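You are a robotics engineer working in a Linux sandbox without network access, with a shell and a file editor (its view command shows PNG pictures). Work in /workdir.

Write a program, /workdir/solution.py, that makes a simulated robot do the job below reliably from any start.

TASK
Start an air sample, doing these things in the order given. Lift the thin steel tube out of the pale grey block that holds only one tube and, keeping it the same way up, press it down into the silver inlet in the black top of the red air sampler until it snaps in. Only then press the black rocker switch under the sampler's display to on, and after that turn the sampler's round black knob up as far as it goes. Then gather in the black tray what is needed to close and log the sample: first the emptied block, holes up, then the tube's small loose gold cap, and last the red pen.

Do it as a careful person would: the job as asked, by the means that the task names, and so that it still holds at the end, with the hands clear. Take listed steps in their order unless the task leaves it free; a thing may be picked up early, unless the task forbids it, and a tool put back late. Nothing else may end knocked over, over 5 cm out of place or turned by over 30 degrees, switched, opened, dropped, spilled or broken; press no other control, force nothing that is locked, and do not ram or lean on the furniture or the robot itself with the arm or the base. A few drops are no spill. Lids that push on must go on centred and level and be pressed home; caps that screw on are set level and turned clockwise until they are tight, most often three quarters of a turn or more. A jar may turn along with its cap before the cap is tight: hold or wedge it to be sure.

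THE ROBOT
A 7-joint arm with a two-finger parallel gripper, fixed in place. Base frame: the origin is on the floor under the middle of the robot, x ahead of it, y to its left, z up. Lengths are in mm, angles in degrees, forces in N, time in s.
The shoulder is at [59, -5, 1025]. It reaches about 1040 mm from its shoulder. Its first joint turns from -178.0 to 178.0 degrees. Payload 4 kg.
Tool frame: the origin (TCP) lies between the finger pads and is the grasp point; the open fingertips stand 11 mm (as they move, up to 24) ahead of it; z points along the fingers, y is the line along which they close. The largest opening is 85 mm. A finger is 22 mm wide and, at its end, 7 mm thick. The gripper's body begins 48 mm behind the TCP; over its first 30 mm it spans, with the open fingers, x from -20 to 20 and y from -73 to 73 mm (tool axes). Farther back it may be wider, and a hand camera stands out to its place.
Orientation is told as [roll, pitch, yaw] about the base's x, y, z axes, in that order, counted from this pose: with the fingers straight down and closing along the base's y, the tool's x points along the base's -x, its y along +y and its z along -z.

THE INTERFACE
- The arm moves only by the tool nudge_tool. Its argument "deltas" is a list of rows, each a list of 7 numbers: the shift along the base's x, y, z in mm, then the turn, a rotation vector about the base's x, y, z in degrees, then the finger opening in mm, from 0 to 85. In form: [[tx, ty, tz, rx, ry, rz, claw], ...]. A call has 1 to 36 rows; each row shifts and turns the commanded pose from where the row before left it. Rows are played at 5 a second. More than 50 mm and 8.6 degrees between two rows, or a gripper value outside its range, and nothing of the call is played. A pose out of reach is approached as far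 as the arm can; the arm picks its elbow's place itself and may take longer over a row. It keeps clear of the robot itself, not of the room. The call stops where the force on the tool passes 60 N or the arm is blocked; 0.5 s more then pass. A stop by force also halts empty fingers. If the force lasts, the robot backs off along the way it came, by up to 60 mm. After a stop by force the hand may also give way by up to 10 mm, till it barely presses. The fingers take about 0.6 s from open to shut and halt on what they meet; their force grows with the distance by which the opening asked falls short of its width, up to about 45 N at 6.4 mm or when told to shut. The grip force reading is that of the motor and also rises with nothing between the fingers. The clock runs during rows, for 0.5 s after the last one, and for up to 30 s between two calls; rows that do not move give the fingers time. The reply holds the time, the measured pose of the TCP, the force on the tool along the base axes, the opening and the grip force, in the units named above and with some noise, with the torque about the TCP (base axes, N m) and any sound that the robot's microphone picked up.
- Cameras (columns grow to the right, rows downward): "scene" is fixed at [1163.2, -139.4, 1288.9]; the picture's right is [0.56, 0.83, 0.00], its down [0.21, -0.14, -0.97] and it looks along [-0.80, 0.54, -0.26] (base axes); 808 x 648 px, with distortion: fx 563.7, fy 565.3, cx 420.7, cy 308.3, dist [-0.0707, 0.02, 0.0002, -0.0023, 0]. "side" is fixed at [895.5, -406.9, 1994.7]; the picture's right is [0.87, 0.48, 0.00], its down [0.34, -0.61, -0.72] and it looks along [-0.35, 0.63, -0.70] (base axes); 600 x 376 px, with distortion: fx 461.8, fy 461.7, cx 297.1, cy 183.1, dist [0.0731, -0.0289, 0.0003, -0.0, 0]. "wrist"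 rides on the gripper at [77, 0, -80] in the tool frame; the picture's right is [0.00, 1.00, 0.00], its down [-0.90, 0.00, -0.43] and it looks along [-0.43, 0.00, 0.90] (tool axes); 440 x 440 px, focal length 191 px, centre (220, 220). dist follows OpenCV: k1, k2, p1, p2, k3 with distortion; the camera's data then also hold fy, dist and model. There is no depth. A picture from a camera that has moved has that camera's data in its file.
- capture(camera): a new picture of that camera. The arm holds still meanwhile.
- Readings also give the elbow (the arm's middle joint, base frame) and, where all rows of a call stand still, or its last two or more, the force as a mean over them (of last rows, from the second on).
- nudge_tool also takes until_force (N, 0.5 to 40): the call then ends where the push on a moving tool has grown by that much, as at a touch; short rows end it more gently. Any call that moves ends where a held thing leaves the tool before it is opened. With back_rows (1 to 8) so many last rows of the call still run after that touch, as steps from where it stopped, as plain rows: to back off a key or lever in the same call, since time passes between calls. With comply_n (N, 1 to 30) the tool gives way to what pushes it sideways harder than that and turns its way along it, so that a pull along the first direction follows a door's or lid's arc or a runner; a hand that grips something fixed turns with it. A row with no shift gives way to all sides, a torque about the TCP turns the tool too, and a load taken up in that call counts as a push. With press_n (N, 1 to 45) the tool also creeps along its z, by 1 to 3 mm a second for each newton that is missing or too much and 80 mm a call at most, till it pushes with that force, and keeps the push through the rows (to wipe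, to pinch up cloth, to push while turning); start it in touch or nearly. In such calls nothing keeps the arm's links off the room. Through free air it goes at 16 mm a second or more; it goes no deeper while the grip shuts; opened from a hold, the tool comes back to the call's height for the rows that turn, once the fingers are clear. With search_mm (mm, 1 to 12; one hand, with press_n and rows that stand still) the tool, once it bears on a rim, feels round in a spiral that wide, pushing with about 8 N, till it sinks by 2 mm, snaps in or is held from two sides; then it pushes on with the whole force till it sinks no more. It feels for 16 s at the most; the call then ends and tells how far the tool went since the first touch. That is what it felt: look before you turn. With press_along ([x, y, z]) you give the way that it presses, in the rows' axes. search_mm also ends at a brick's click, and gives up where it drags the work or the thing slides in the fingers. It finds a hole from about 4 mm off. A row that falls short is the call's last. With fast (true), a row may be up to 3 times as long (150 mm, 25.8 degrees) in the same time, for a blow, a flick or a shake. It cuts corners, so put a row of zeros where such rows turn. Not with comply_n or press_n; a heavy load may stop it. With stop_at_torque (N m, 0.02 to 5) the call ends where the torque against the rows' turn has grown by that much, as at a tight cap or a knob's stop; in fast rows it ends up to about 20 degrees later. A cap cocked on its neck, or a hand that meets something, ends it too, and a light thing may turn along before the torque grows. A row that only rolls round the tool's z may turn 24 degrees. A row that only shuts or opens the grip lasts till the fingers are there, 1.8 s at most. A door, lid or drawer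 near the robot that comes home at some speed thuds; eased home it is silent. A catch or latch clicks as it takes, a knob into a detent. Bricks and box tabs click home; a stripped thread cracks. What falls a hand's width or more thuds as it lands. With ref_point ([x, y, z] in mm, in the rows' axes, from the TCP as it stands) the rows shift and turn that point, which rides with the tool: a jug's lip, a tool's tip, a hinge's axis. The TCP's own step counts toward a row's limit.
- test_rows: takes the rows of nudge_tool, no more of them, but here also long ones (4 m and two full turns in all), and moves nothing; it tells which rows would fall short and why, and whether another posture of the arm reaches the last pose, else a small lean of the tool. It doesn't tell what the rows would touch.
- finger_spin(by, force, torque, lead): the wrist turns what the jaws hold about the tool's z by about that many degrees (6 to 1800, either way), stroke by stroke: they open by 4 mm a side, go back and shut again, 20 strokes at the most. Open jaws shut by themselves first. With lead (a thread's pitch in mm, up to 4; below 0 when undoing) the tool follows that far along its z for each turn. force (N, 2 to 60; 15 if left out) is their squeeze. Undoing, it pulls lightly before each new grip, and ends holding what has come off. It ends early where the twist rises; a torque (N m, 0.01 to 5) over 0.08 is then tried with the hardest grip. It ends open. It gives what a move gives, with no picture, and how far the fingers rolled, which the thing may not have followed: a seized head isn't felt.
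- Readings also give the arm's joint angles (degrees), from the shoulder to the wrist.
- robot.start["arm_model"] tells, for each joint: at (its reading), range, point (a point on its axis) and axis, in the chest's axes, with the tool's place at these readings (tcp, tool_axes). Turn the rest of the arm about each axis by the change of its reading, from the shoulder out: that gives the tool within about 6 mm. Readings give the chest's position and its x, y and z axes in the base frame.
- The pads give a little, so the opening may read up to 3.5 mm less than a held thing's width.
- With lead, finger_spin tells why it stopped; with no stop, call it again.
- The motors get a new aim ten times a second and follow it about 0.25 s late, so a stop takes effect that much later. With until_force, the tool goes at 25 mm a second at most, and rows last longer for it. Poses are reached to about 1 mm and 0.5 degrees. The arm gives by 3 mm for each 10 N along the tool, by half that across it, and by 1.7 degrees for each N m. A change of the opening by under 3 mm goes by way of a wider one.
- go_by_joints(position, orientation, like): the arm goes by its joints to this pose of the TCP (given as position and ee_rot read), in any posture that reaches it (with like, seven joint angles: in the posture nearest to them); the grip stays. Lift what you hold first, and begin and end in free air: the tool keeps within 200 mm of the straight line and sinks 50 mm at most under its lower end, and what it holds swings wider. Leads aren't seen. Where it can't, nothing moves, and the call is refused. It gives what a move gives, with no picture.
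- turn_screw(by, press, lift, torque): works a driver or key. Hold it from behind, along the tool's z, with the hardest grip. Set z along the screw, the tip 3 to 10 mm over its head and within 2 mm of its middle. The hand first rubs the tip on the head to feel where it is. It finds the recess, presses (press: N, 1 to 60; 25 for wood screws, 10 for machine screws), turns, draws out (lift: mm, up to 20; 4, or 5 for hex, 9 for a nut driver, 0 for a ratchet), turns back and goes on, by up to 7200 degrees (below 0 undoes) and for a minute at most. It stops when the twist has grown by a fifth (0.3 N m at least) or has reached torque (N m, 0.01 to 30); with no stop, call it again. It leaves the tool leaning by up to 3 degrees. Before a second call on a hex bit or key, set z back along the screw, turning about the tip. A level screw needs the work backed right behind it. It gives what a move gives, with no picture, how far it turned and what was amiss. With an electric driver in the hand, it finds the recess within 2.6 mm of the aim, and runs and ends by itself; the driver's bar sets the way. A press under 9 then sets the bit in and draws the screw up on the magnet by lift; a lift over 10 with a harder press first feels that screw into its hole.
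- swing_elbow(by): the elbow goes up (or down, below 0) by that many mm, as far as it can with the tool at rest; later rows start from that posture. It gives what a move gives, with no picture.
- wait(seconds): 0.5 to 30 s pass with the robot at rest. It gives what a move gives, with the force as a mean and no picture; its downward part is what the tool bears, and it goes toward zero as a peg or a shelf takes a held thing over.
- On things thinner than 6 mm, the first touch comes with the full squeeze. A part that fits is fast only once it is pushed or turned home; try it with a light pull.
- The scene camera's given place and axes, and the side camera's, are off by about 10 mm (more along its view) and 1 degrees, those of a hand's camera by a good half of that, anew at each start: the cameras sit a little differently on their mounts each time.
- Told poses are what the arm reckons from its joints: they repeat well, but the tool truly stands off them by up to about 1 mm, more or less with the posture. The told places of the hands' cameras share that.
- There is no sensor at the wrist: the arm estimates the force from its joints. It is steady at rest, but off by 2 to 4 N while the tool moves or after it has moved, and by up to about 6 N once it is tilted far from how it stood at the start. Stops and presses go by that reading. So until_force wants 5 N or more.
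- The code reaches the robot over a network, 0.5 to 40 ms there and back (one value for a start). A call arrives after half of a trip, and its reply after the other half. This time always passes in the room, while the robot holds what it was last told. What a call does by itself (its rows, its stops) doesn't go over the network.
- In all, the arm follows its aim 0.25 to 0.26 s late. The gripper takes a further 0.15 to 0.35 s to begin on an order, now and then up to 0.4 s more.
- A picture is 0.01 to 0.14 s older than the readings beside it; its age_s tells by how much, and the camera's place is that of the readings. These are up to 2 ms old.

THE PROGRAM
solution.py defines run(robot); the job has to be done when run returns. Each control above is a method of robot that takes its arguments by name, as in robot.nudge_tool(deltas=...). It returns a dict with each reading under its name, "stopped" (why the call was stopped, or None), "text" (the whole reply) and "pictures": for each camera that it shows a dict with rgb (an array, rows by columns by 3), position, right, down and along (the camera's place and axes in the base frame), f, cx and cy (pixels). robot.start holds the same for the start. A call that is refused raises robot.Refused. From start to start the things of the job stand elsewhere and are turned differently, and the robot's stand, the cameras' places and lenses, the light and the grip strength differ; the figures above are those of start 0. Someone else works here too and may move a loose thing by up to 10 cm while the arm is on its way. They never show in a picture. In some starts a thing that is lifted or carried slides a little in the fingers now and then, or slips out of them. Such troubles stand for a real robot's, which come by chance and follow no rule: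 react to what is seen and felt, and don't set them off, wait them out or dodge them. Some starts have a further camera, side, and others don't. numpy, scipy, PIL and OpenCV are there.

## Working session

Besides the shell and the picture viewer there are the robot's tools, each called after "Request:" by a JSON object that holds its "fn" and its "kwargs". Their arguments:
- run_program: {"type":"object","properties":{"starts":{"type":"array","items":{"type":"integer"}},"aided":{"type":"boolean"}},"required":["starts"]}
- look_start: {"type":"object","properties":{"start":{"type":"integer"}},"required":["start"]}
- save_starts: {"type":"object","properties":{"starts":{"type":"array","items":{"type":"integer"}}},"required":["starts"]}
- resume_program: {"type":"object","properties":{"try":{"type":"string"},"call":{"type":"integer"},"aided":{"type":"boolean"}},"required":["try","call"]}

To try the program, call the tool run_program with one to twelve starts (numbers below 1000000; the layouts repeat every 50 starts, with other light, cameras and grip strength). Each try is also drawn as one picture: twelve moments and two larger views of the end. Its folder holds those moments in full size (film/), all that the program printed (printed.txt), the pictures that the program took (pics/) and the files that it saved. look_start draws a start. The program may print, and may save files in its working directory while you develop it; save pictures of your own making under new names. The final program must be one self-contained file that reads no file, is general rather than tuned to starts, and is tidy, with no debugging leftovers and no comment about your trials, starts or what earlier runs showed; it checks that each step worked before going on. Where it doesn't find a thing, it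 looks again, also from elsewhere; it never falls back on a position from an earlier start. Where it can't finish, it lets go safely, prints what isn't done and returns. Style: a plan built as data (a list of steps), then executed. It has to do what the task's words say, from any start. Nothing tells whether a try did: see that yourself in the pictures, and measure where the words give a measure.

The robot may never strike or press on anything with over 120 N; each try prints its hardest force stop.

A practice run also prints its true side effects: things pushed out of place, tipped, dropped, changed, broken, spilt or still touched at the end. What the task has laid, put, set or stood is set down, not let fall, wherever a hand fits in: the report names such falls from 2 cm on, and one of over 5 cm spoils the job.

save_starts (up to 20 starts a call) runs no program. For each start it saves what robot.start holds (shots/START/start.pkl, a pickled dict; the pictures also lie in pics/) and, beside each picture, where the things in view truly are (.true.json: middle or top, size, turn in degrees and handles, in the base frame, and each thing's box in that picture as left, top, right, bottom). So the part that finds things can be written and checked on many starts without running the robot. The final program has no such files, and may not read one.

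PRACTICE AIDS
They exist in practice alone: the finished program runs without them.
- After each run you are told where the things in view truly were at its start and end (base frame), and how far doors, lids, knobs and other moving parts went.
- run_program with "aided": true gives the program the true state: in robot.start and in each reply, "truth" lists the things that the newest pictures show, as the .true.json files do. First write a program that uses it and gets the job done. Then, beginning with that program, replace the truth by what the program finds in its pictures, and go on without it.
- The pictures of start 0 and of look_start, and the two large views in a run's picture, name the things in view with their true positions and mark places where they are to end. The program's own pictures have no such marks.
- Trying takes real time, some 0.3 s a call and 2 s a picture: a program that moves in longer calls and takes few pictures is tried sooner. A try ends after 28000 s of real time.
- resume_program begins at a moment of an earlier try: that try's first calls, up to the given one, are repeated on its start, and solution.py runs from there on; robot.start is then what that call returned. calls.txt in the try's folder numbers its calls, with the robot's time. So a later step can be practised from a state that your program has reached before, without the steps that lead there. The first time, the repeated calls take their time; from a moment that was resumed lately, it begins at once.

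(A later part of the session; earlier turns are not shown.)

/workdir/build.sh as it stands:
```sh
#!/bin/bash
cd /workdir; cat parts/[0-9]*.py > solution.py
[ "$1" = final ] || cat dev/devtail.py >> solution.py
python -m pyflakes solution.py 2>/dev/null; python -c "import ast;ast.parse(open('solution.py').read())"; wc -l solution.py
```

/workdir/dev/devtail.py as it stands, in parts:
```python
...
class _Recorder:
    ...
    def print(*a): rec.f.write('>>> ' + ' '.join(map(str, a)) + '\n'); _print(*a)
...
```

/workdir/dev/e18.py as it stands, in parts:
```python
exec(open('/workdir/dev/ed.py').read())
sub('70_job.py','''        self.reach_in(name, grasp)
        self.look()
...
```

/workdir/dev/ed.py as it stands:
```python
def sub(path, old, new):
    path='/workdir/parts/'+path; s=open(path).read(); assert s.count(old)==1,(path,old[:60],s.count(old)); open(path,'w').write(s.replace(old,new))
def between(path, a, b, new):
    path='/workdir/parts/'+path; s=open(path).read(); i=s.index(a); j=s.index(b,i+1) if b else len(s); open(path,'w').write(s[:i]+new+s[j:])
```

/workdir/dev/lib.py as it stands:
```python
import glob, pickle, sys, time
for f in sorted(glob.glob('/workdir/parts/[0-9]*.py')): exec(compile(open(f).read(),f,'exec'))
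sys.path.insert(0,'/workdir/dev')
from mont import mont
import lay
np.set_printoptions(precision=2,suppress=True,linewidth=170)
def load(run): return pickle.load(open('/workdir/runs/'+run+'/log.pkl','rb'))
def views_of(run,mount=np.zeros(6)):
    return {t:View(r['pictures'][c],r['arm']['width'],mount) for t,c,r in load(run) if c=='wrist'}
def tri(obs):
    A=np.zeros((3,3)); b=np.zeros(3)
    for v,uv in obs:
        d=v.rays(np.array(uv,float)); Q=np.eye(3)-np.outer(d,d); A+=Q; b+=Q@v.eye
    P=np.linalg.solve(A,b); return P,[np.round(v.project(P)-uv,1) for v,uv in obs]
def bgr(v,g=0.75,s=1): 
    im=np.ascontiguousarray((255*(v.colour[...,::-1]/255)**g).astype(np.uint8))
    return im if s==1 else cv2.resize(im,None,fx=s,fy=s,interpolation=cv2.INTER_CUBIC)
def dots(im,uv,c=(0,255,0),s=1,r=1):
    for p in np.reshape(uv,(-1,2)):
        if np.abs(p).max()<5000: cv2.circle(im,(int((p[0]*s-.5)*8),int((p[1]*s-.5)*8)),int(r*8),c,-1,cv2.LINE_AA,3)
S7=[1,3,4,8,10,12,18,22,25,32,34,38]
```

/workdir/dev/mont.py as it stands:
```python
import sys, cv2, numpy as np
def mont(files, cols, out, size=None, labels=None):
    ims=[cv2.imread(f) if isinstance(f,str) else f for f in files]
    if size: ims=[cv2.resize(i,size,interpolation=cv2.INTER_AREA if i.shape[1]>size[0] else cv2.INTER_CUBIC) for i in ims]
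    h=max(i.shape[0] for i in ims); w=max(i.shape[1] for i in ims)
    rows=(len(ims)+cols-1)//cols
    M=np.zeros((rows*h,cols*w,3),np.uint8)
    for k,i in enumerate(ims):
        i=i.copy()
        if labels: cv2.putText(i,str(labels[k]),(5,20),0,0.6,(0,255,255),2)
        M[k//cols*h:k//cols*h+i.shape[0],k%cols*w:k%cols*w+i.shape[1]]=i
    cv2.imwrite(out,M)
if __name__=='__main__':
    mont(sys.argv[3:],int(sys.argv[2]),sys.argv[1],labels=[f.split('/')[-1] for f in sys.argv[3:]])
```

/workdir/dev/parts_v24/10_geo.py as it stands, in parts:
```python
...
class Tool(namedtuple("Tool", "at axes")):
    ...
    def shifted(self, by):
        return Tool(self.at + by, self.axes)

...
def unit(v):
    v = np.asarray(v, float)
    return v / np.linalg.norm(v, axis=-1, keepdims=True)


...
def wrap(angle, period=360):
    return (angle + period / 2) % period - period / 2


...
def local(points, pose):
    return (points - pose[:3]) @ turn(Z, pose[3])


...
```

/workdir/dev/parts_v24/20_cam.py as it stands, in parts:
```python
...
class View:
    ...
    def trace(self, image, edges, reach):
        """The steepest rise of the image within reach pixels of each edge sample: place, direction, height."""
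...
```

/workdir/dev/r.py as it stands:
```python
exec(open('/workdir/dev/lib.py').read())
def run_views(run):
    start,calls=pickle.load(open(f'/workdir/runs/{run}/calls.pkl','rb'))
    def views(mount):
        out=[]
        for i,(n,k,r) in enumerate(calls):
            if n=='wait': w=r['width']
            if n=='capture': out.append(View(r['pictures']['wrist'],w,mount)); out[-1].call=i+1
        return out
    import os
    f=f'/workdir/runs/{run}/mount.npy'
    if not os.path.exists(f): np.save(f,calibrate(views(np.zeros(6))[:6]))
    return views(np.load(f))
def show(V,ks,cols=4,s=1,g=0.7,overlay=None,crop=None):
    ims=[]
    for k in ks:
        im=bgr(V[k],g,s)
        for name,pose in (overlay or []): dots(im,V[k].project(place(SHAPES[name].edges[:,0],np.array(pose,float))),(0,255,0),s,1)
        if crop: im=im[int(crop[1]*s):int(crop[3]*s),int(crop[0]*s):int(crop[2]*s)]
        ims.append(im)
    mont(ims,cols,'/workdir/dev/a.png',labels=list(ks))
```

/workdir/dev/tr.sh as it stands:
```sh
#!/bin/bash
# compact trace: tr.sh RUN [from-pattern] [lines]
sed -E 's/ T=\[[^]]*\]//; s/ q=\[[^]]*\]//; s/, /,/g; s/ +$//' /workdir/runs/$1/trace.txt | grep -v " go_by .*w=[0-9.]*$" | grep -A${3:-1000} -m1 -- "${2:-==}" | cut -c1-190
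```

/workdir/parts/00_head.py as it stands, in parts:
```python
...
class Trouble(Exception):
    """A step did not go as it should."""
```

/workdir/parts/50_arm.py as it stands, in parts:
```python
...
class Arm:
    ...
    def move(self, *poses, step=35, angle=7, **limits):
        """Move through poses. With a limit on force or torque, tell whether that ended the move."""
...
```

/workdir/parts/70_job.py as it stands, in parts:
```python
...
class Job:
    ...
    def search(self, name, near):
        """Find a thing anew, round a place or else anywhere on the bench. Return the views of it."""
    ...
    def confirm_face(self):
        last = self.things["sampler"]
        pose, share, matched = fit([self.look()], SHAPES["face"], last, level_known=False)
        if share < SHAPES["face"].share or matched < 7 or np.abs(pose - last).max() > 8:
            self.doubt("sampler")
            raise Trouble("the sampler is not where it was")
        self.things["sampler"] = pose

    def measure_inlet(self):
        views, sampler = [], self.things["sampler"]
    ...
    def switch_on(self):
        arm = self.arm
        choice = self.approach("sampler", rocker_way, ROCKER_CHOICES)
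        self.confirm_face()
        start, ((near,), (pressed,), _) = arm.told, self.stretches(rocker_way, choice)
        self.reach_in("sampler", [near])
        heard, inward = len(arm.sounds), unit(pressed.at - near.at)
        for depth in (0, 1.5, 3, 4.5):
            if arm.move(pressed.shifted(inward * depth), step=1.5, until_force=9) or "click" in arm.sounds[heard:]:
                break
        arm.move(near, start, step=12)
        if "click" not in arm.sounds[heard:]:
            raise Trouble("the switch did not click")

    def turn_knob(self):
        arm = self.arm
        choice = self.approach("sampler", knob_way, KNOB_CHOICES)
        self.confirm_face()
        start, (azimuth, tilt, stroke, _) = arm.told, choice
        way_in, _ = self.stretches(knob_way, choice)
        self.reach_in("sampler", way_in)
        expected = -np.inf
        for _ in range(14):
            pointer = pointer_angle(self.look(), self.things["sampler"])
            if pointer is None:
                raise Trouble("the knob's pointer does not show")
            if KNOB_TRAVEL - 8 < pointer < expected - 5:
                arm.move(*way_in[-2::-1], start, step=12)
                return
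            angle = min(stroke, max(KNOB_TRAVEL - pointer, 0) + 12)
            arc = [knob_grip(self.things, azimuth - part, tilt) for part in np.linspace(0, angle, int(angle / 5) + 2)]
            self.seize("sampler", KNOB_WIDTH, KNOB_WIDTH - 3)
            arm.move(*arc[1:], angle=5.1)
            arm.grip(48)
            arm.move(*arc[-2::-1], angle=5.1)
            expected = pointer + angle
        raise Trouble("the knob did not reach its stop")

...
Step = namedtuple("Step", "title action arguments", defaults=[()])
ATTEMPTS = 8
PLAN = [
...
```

```bash
cd /workdir; cat > dev/t34.py <<'E'
exec(open('/workdir/dev/r.py').read())
import re,json,os
for d in sorted(glob.glob('/workdir/runs/031_*')+glob.glob('/workdir/runs/024_*')):
    run=os.path.basename(d); n=int(run.split('start')[1])%50
    txt=open(d+'/trace.txt').read()
    steps=re.split(r'^== ',txt,flags=re.M)[1:]
    est={}
    for s in steps:
        m=re.findall(r'sampler=(\[[^]]*\])',s)
        if m: est[s.split('\n')[0]]=np.array(eval(m[-1]))
    if 'turn the knob up' not in est: continue
    t=est['press the tube into the inlet']
    turned='nut_way' in txt
    out=[]
    for k in ('press the switch to on','turn the knob up'):
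        e=est[k]; out.append(np.r_[local(e[:3],t),wrap(e[3]-t[3])].round(1))
    print(run,'turned' if turned else '',t,*out)
E
python dev/t34.py; cat > dev/t35.py <<'E'
exec(open('/workdir/dev/r.py').read())
import re
ims=[];lab=[]
for run in ('031_start87','031_start84','031_start86','031_start78'):
    V=run_views(run); txt=open(f'/workdir/runs/{run}/trace.txt').read()
    for key in ('rocker_way','knob_way'):
        k=int(re.search(key+r'.*?picture (\d+)',txt,re.S).group(1)); ims.append(bgr(V[k],0.7,1)); lab.append(f'{run[9:]} {key}')
mont(ims,4,'/workdir/dev/a.png',labels=lab)
E
python dev/t35.py
```

```text
024_start16  [403.2 662.1 851.7 327.3] [-1.4 -1.6  1.5  0.5] [ 0.9 -1.3  2.  -0.6]
024_start17  [458.8 610.5 851.1 229.3] [ 0.1 -0.   1.5  0. ] [ 0.7 -0.7  1.9  0. ]
024_start21 turned [396.3 630.1 852.5  50.7] [-0.9 -0.8  0.4  0.7] [0.2 0.  0.7 0. ]
024_start27  [451.1 665.9 851.8   2.8] [ 0.2 -0.3  0.7 -1. ] [ 0.8  0.1  1.  -0.4]
024_start29 turned [370.2 587.7 852.1  51.7] [-1.  -1.   1.2  0.5] [ 0.7 -0.3  0.9  0. ]
024_start35  [420.  658.7 851.6  64.4] [-0.2  0.1  1.  -0.3] [0.7 0.9 0.7 0.3]
024_start39 turned [780.1 190.9 852.  192.4] [ 0.3 -1.3  1.2 -0.1] [ 1.2 -1.5  1.2 -0.7]
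031_start108  [390.4 662.4 850.8  26.9] [-1.3 -1.8  2.3  0.7] [-0.  -0.9  2.1 -0.1]
031_start130  [673.1 151.8 851.4  27.3] [-0.8 -1.5  1.8  0. ] [-0.9 -0.3  1.1  0.8]
031_start68 turned [348.8 570.2 851.2 245.9] [ 1.6 -1.5  3.  -0.5] [ 1.6 -0.9  3.1 -0.6]
031_start69  [351.8 623.5 852.3  61.8] [ 0.9 -0.1  0.8 -0.6] [ 1.2  1.   0.7 -0.6]
031_start70  [369.8 625.5 850.8  38.8] [-0.9 -1.7  1.7  0.2] [-0.9 -0.5  1.1  0.5]
031_start72  [418.4 629.5 851.9  39.3] [-0.7 -1.6  2.  -0.1] [ 0.7 -0.2  1.7 -0.4]
031_start74  [391.9 730.4 852.4  47. ] [-0.6 -0.4  0.4  0.7] [1.2 1.2 0.5 0. ]
031_start78  [659.9 165.8 851.7  17.9] [-1.3 -1.2  1.1  0.8] [ 1.   1.1  1.1 -0.1]
031_start83 turned [389.9 607.3 850.9  52.1] [-2.3 -1.6  2.5  1. ] [-1.  -0.9  1.8  0.4]
031_start84  [758.1 105.  852.1 282. ] [-0.8 -1.4  0.   0. ] [ 1.4  0.   1.1 -0.3]
031_start86  [513.1 667.4 851.8  16.2] [-0.2 -1.   0.5 -0.3] [ 0.1 -0.6  1.   0.1]
031_start87  [646.6 144.4 852.3 283.6] [-2.7 -3.7  1.8 -0.1] [ 1.5 -0.2  0.7 -1.7]
```

View /workdir/dev/a.png

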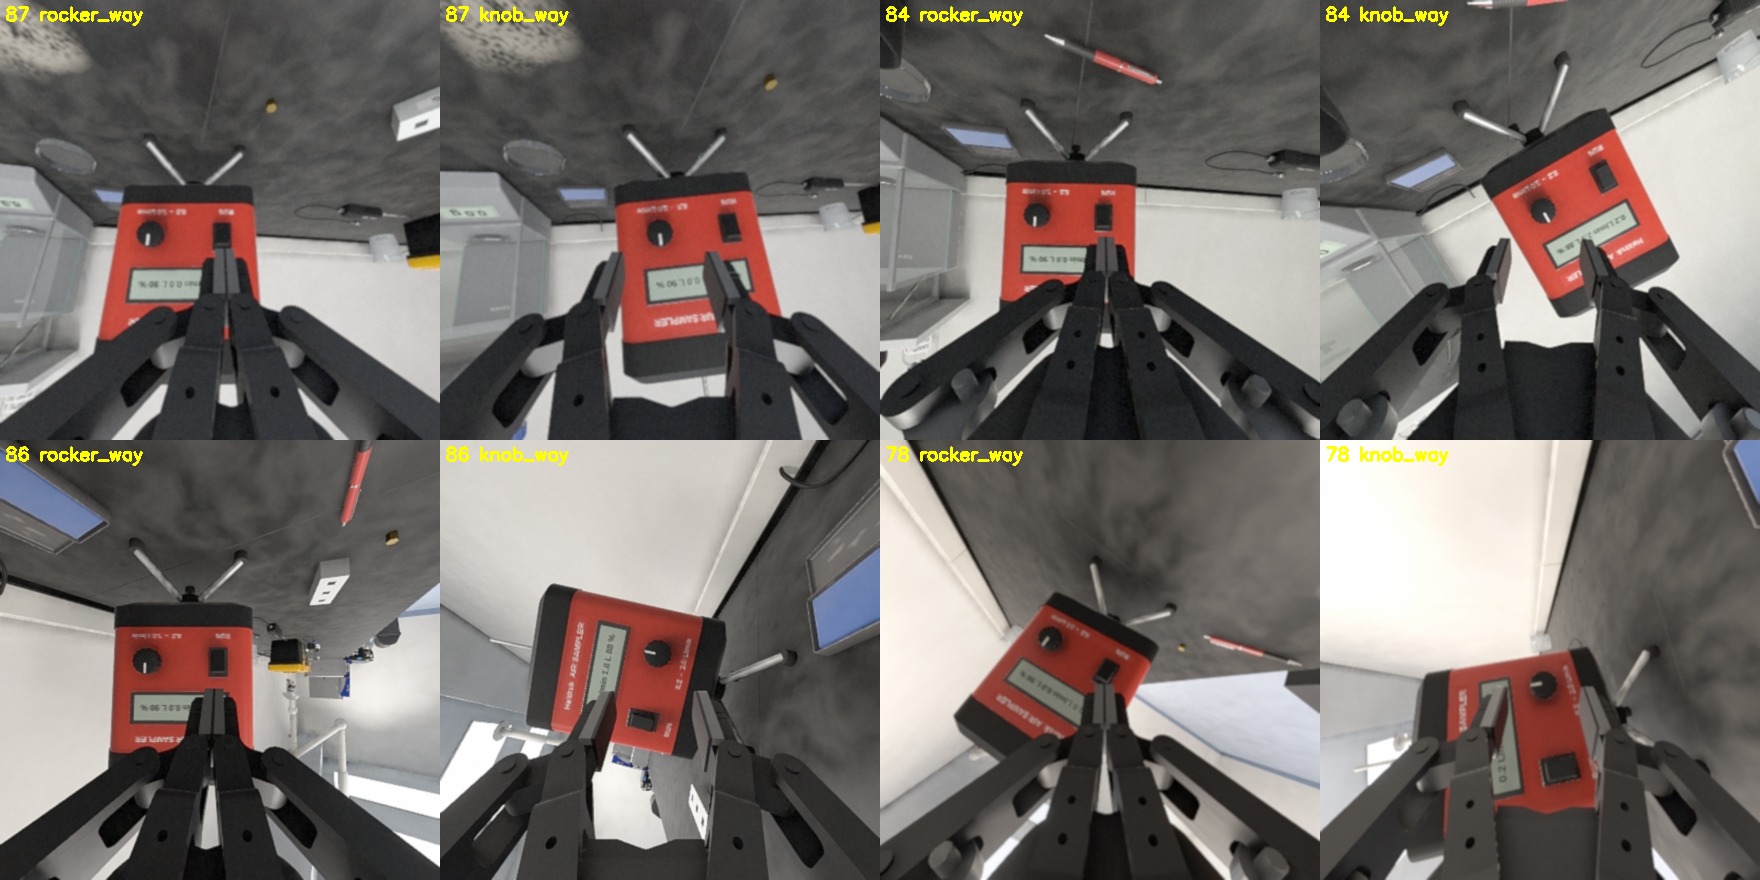

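```bash
cd /workdir; cat > dev/e19.py <<'E'
exec(open('/workdir/dev/ed.py').read())
between('70_job.py','''        heard, inward = len(arm.sounds)''','''    def turn_knob''','''        heard, inward = len(arm.sounds), unit(pressed.at - near.at)
        for depth in np.arange(0, 10, 1.5):
            if arm.move(pressed.shifted(inward * depth), step=1.5, until_force=9) or "click" in arm.sounds[heard:]:
                break
        clicked = "click" in arm.sounds[heard:]  # a click on the way back is that of the rocker falling back to off
        arm.move(near, start, step=12)
        if not clicked:
            raise Trouble("the switch did not click over")

''')
sub('70_job.py','''        self.things["sampler"] = pose

    def measure_inlet''','''        self.things["sampler"] = (pose + last) / 2

    def measure_inlet''')
sub('70_job.py','ATTEMPTS = 8','ATTEMPTS = 12')
E
python dev/e19.py; dev/tr.sh 031_start72 "== put the cap" 16; grep -A14 "== put the cap" runs/031_start72/trace.txt | grep -o "q=\[[^]]*\]"; dev/tr.sh 031_start108 "== put the cap" 12;  grep -A10 "== put the cap" runs/031_start108/trace.txt | grep -o "q=\[[^]]*\]"; dev/tr.sh 031_start130 "== put the block" 24
```

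```text
== put the cap in the tray
136 nudge 14 t=245.9 p=[260.4,515.5,983.6] F=[1.8,-1.0,-0.7] w=56.7
137 nudge 2 t=247.3 p=[260.0,515.5,983.5] F=[0.8,-0.6,-0.8] w=35.6
-- gather_way ('cap',Grip(side=300,tilt=0,lean=0,skew=0,spot=0,opening=36),(-45,0,30),240,0)
139 picture 19
>>> put the cap in the tray: the way is no longer open
144 nudge 2 t=261.8 p=[260.4,517.2,984.1] F=[-1.2,-0.4,-0.4] w=35.6
-- gather_way ('cap',Grip(side=60,tilt=0,lean=0,skew=0,spot=0,opening=36),(-90,0,30),180,0)
146 picture 20
>>> put the cap in the tray: the way is no longer open
148 nudge 13 t=266.4 p=[226.5,500.3,981.5] F=[-0.9,-1.5,0.1] w=35.6
149 nudge 2 t=267.4 p=[226.7,500.3,981.4] F=[-0.5,-1.7,-0.3] w=35.6
-- gather_way ('cap',Grip(side=0,tilt=18,lean=0,skew=0,spot=0,opening=36),(-90,0,0),240,0)
151 picture 21
152 nudge 21 t=273.2 p=[255.9,512.7,880.2] F=[-0.2,-1.3,0.1] w=35.6
153 nudge 2 t=274.6 p=[255.9,512.5,880.0] F=[-0.8,-1.1,0.0] w=12.7
154 nudge 8 t=276.9 p=[256.4,512.6,953.3] F=[-0.7,-0.4,-0.4] w=12.7
q=[89, 39, 40, 69, -24, 80, -83]
q=[89, 39, 40, 69, -24, 80, -83]
q=[73, 32, 19, 75, -26, 88, -17]
q=[59, 25, 2, 81, -29, 96, 50]
q=[71, 28, 0, 73, -19, 68, 46]
q=[68, 36, -2, 67, 1, 77, 44]
q=[68, 36, -2, 67, 1, 77, 44]
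q=[96, 26, 24, 90, 4, 54, -52]
== put the cap in the tray
153 nudge 2 t=282.6 p=[226.3,550.0,983.8] F=[-1.3,0.3,-1.5] w=35.6
-- gather_way ('cap',Grip(side=300,tilt=0,lean=0,skew=0,spot=0,opening=36),(-90,0,0),240,0)
155 picture 17
>>> put the cap in the tray: the way is no longer open
157 nudge 12 t=287.3 p=[199.1,523.6,981.7] F=[-0.8,1.6,-0.3] w=35.6
158 nudge 2 t=288.2 p=[199.1,523.6,981.7] F=[-0.5,0.8,-0.3] w=35.6
-- gather_way ('cap',Grip(side=0,tilt=18,lean=0,skew=0,spot=0,opening=36),(-90,0,0),240,0)
160 picture 18
161 nudge 21 t=294.0 p=[221.0,546.6,880.0] F=[-0.7,0.1,-0.6] w=35.6
162 nudge 2 t=295.3 p=[220.1,547.5,881.1] F=[-1.1,0.1,-1.0] w=13.2
163 nudge 8 t=297.4 p=[220.6,546.9,952.6] F=[-0.6,0.6,-1.2] w=13.2
164 nudge 16 t=301.2 p=[566.3,231.7,953.8] F=[-1.6,1.2,-0.8] w=13.2
q=[-30, 9, -37, 109, -51, 31, 54]
q=[-5, 10, -31, 95, -41, 47, 12]
q=[20, 12, -25, 81, -32, 63, -29]
q=[44, 14, -19, 67, -22, 79, -72]
q=[68, 16, -15, 53, -11, 94, -114]
q=[73, 39, 0, 61, 0, 79, -104]
q=[73, 39, 0, 61, 0, 80, -104]
== put the block in the tray
126 nudge 2 t=229.9 p=[511.5,531.6,984.4] F=[2.1,-0.9,1.6] w=62.5
-- gather_way ('block',Grip(side=0,tilt=18,lean=0,skew=0,spot=0,opening=62),(0,32,0),0,0)
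128 picture 17
129 nudge 21 t=235.9 p=[525.9,558.8,894.6] F=[1.1,0.5,1.7] w=62.5  stopped in row 21: the force on the tool changed by as much as was asked; the commanded pose now lies on the r
>>> put the block in the tray: the hand met something
130 nudge 6 t=237.6 p=[515.5,538.5,961.7] F=[1.4,-0.8,0.2] w=62.5
132 nudge 4 t=239.0 p=[492.7,437.8,1040.0] F=[3.2,-0.7,0.9] w=62.5
134 picture 18
138 picture 19
140 nudge 6 t=250.4 p=[569.9,503.7,984.8] F=[0.5,-1.5,1.6] w=62.5
141 nudge 2 t=251.4 p=[569.9,503.4,984.7] F=[1.0,-1.5,1.3] w=62.5
-- gather_way ('block',Grip(side=180,tilt=18,lean=0,skew=0,spot=0,opening=62),(0,32,0),180,70)
143 picture 20
144 nudge 21 t=257.2 p=[584.3,533.7,883.2] F=[0.0,0.3,2.5] w=62.0
146 picture 21
147 nudge 2 t=260.2 p=[584.7,533.1,884.2] F=[1.1,-1.0,2.1] w=42.0
148 nudge 8 t=262.3 p=[584.4,533.1,955.6] F=[1.5,-1.2,-1.8] w=42.0
149 nudge 25 t=267.8 p=[422.2,-175.3,958.0] F=[1.4,-0.7,-0.7] w=42.0
150 nudge 10 t=270.3 p=[422.3,-174.9,911.9] F=[2.6,-2.5,0.0] w=42.0
151 nudge 18 t=273.2 p=[422.0,-174.6,887.8] F=[1.0,-1.7,2.1] w=42.0  stopped in row 12: the force on the tool changed by as much as was asked; the commanded pose now lies on the r
152 nudge 2 t=274.9 p=[422.0,-174.6,887.8] F=[0.9,-1.7,1.2] w=56.8
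153 nudge 8 t=277.0 p=[416.6,-210.3,993.7] F=[1.2,-1.5,1.1] w=56.8
155 picture 22
   sampler=[672.5,151.1,852.5,28.1] tray=[455.0,-175.6,852.0,79.7] cap=[499.4,230.0,852.0,0.6] pen=[468.2,119.6,852.0,177.7] block=[422.5,-169.1,856.0,259.8]
```

```bash
cd /workdir; cat > dev/last.py <<'E'
import sys,glob,pickle,os,numpy as np,cv2
sys.path.insert(0,'/workdir/dev')
from mont import mont
ims=[];lab=[]
for d in sorted(glob.glob(f'/workdir/runs/{sys.argv[1]}_start*'),key=lambda s:int(s.split('start')[-1])):
    f=sorted(glob.glob(d+'/pics/*wrist*.png'))[-1]
    im=cv2.imread(f); im=(255*(im/255)**0.7).astype(np.uint8)[20:340,60:380]
    ims.append(np.ascontiguousarray(im)); lab.append(d.split('_')[-1])
mont(ims,4 if len(ims)>10 else 5,'/workdir/dev/a.png',labels=lab)
E
python dev/last.py 031
```

```text
(no output)
```

View /workdir/dev/a.png

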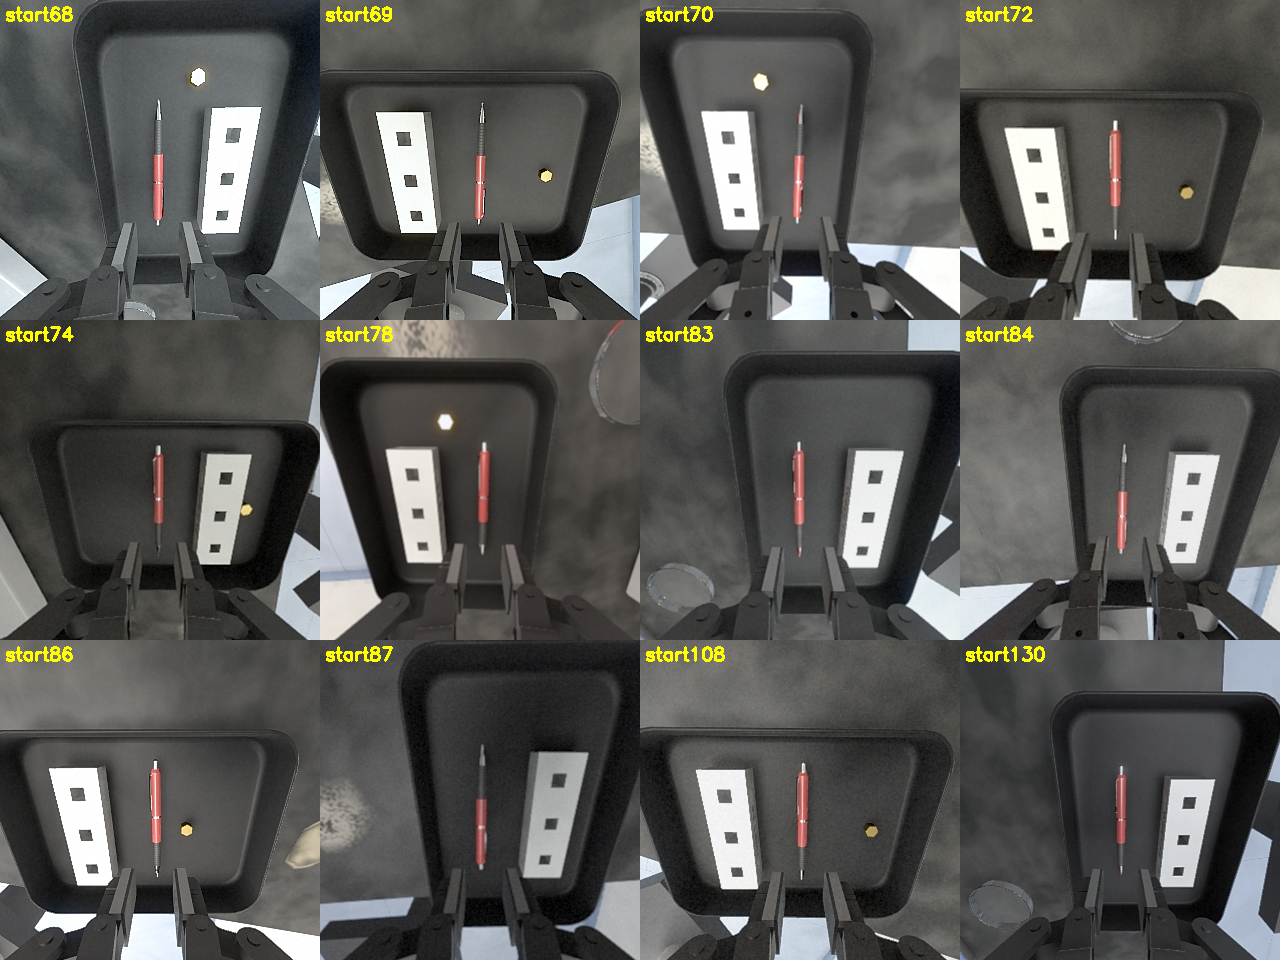

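```bash
cd /workdir; ./build.sh
```

```text
1604 solution.py
```

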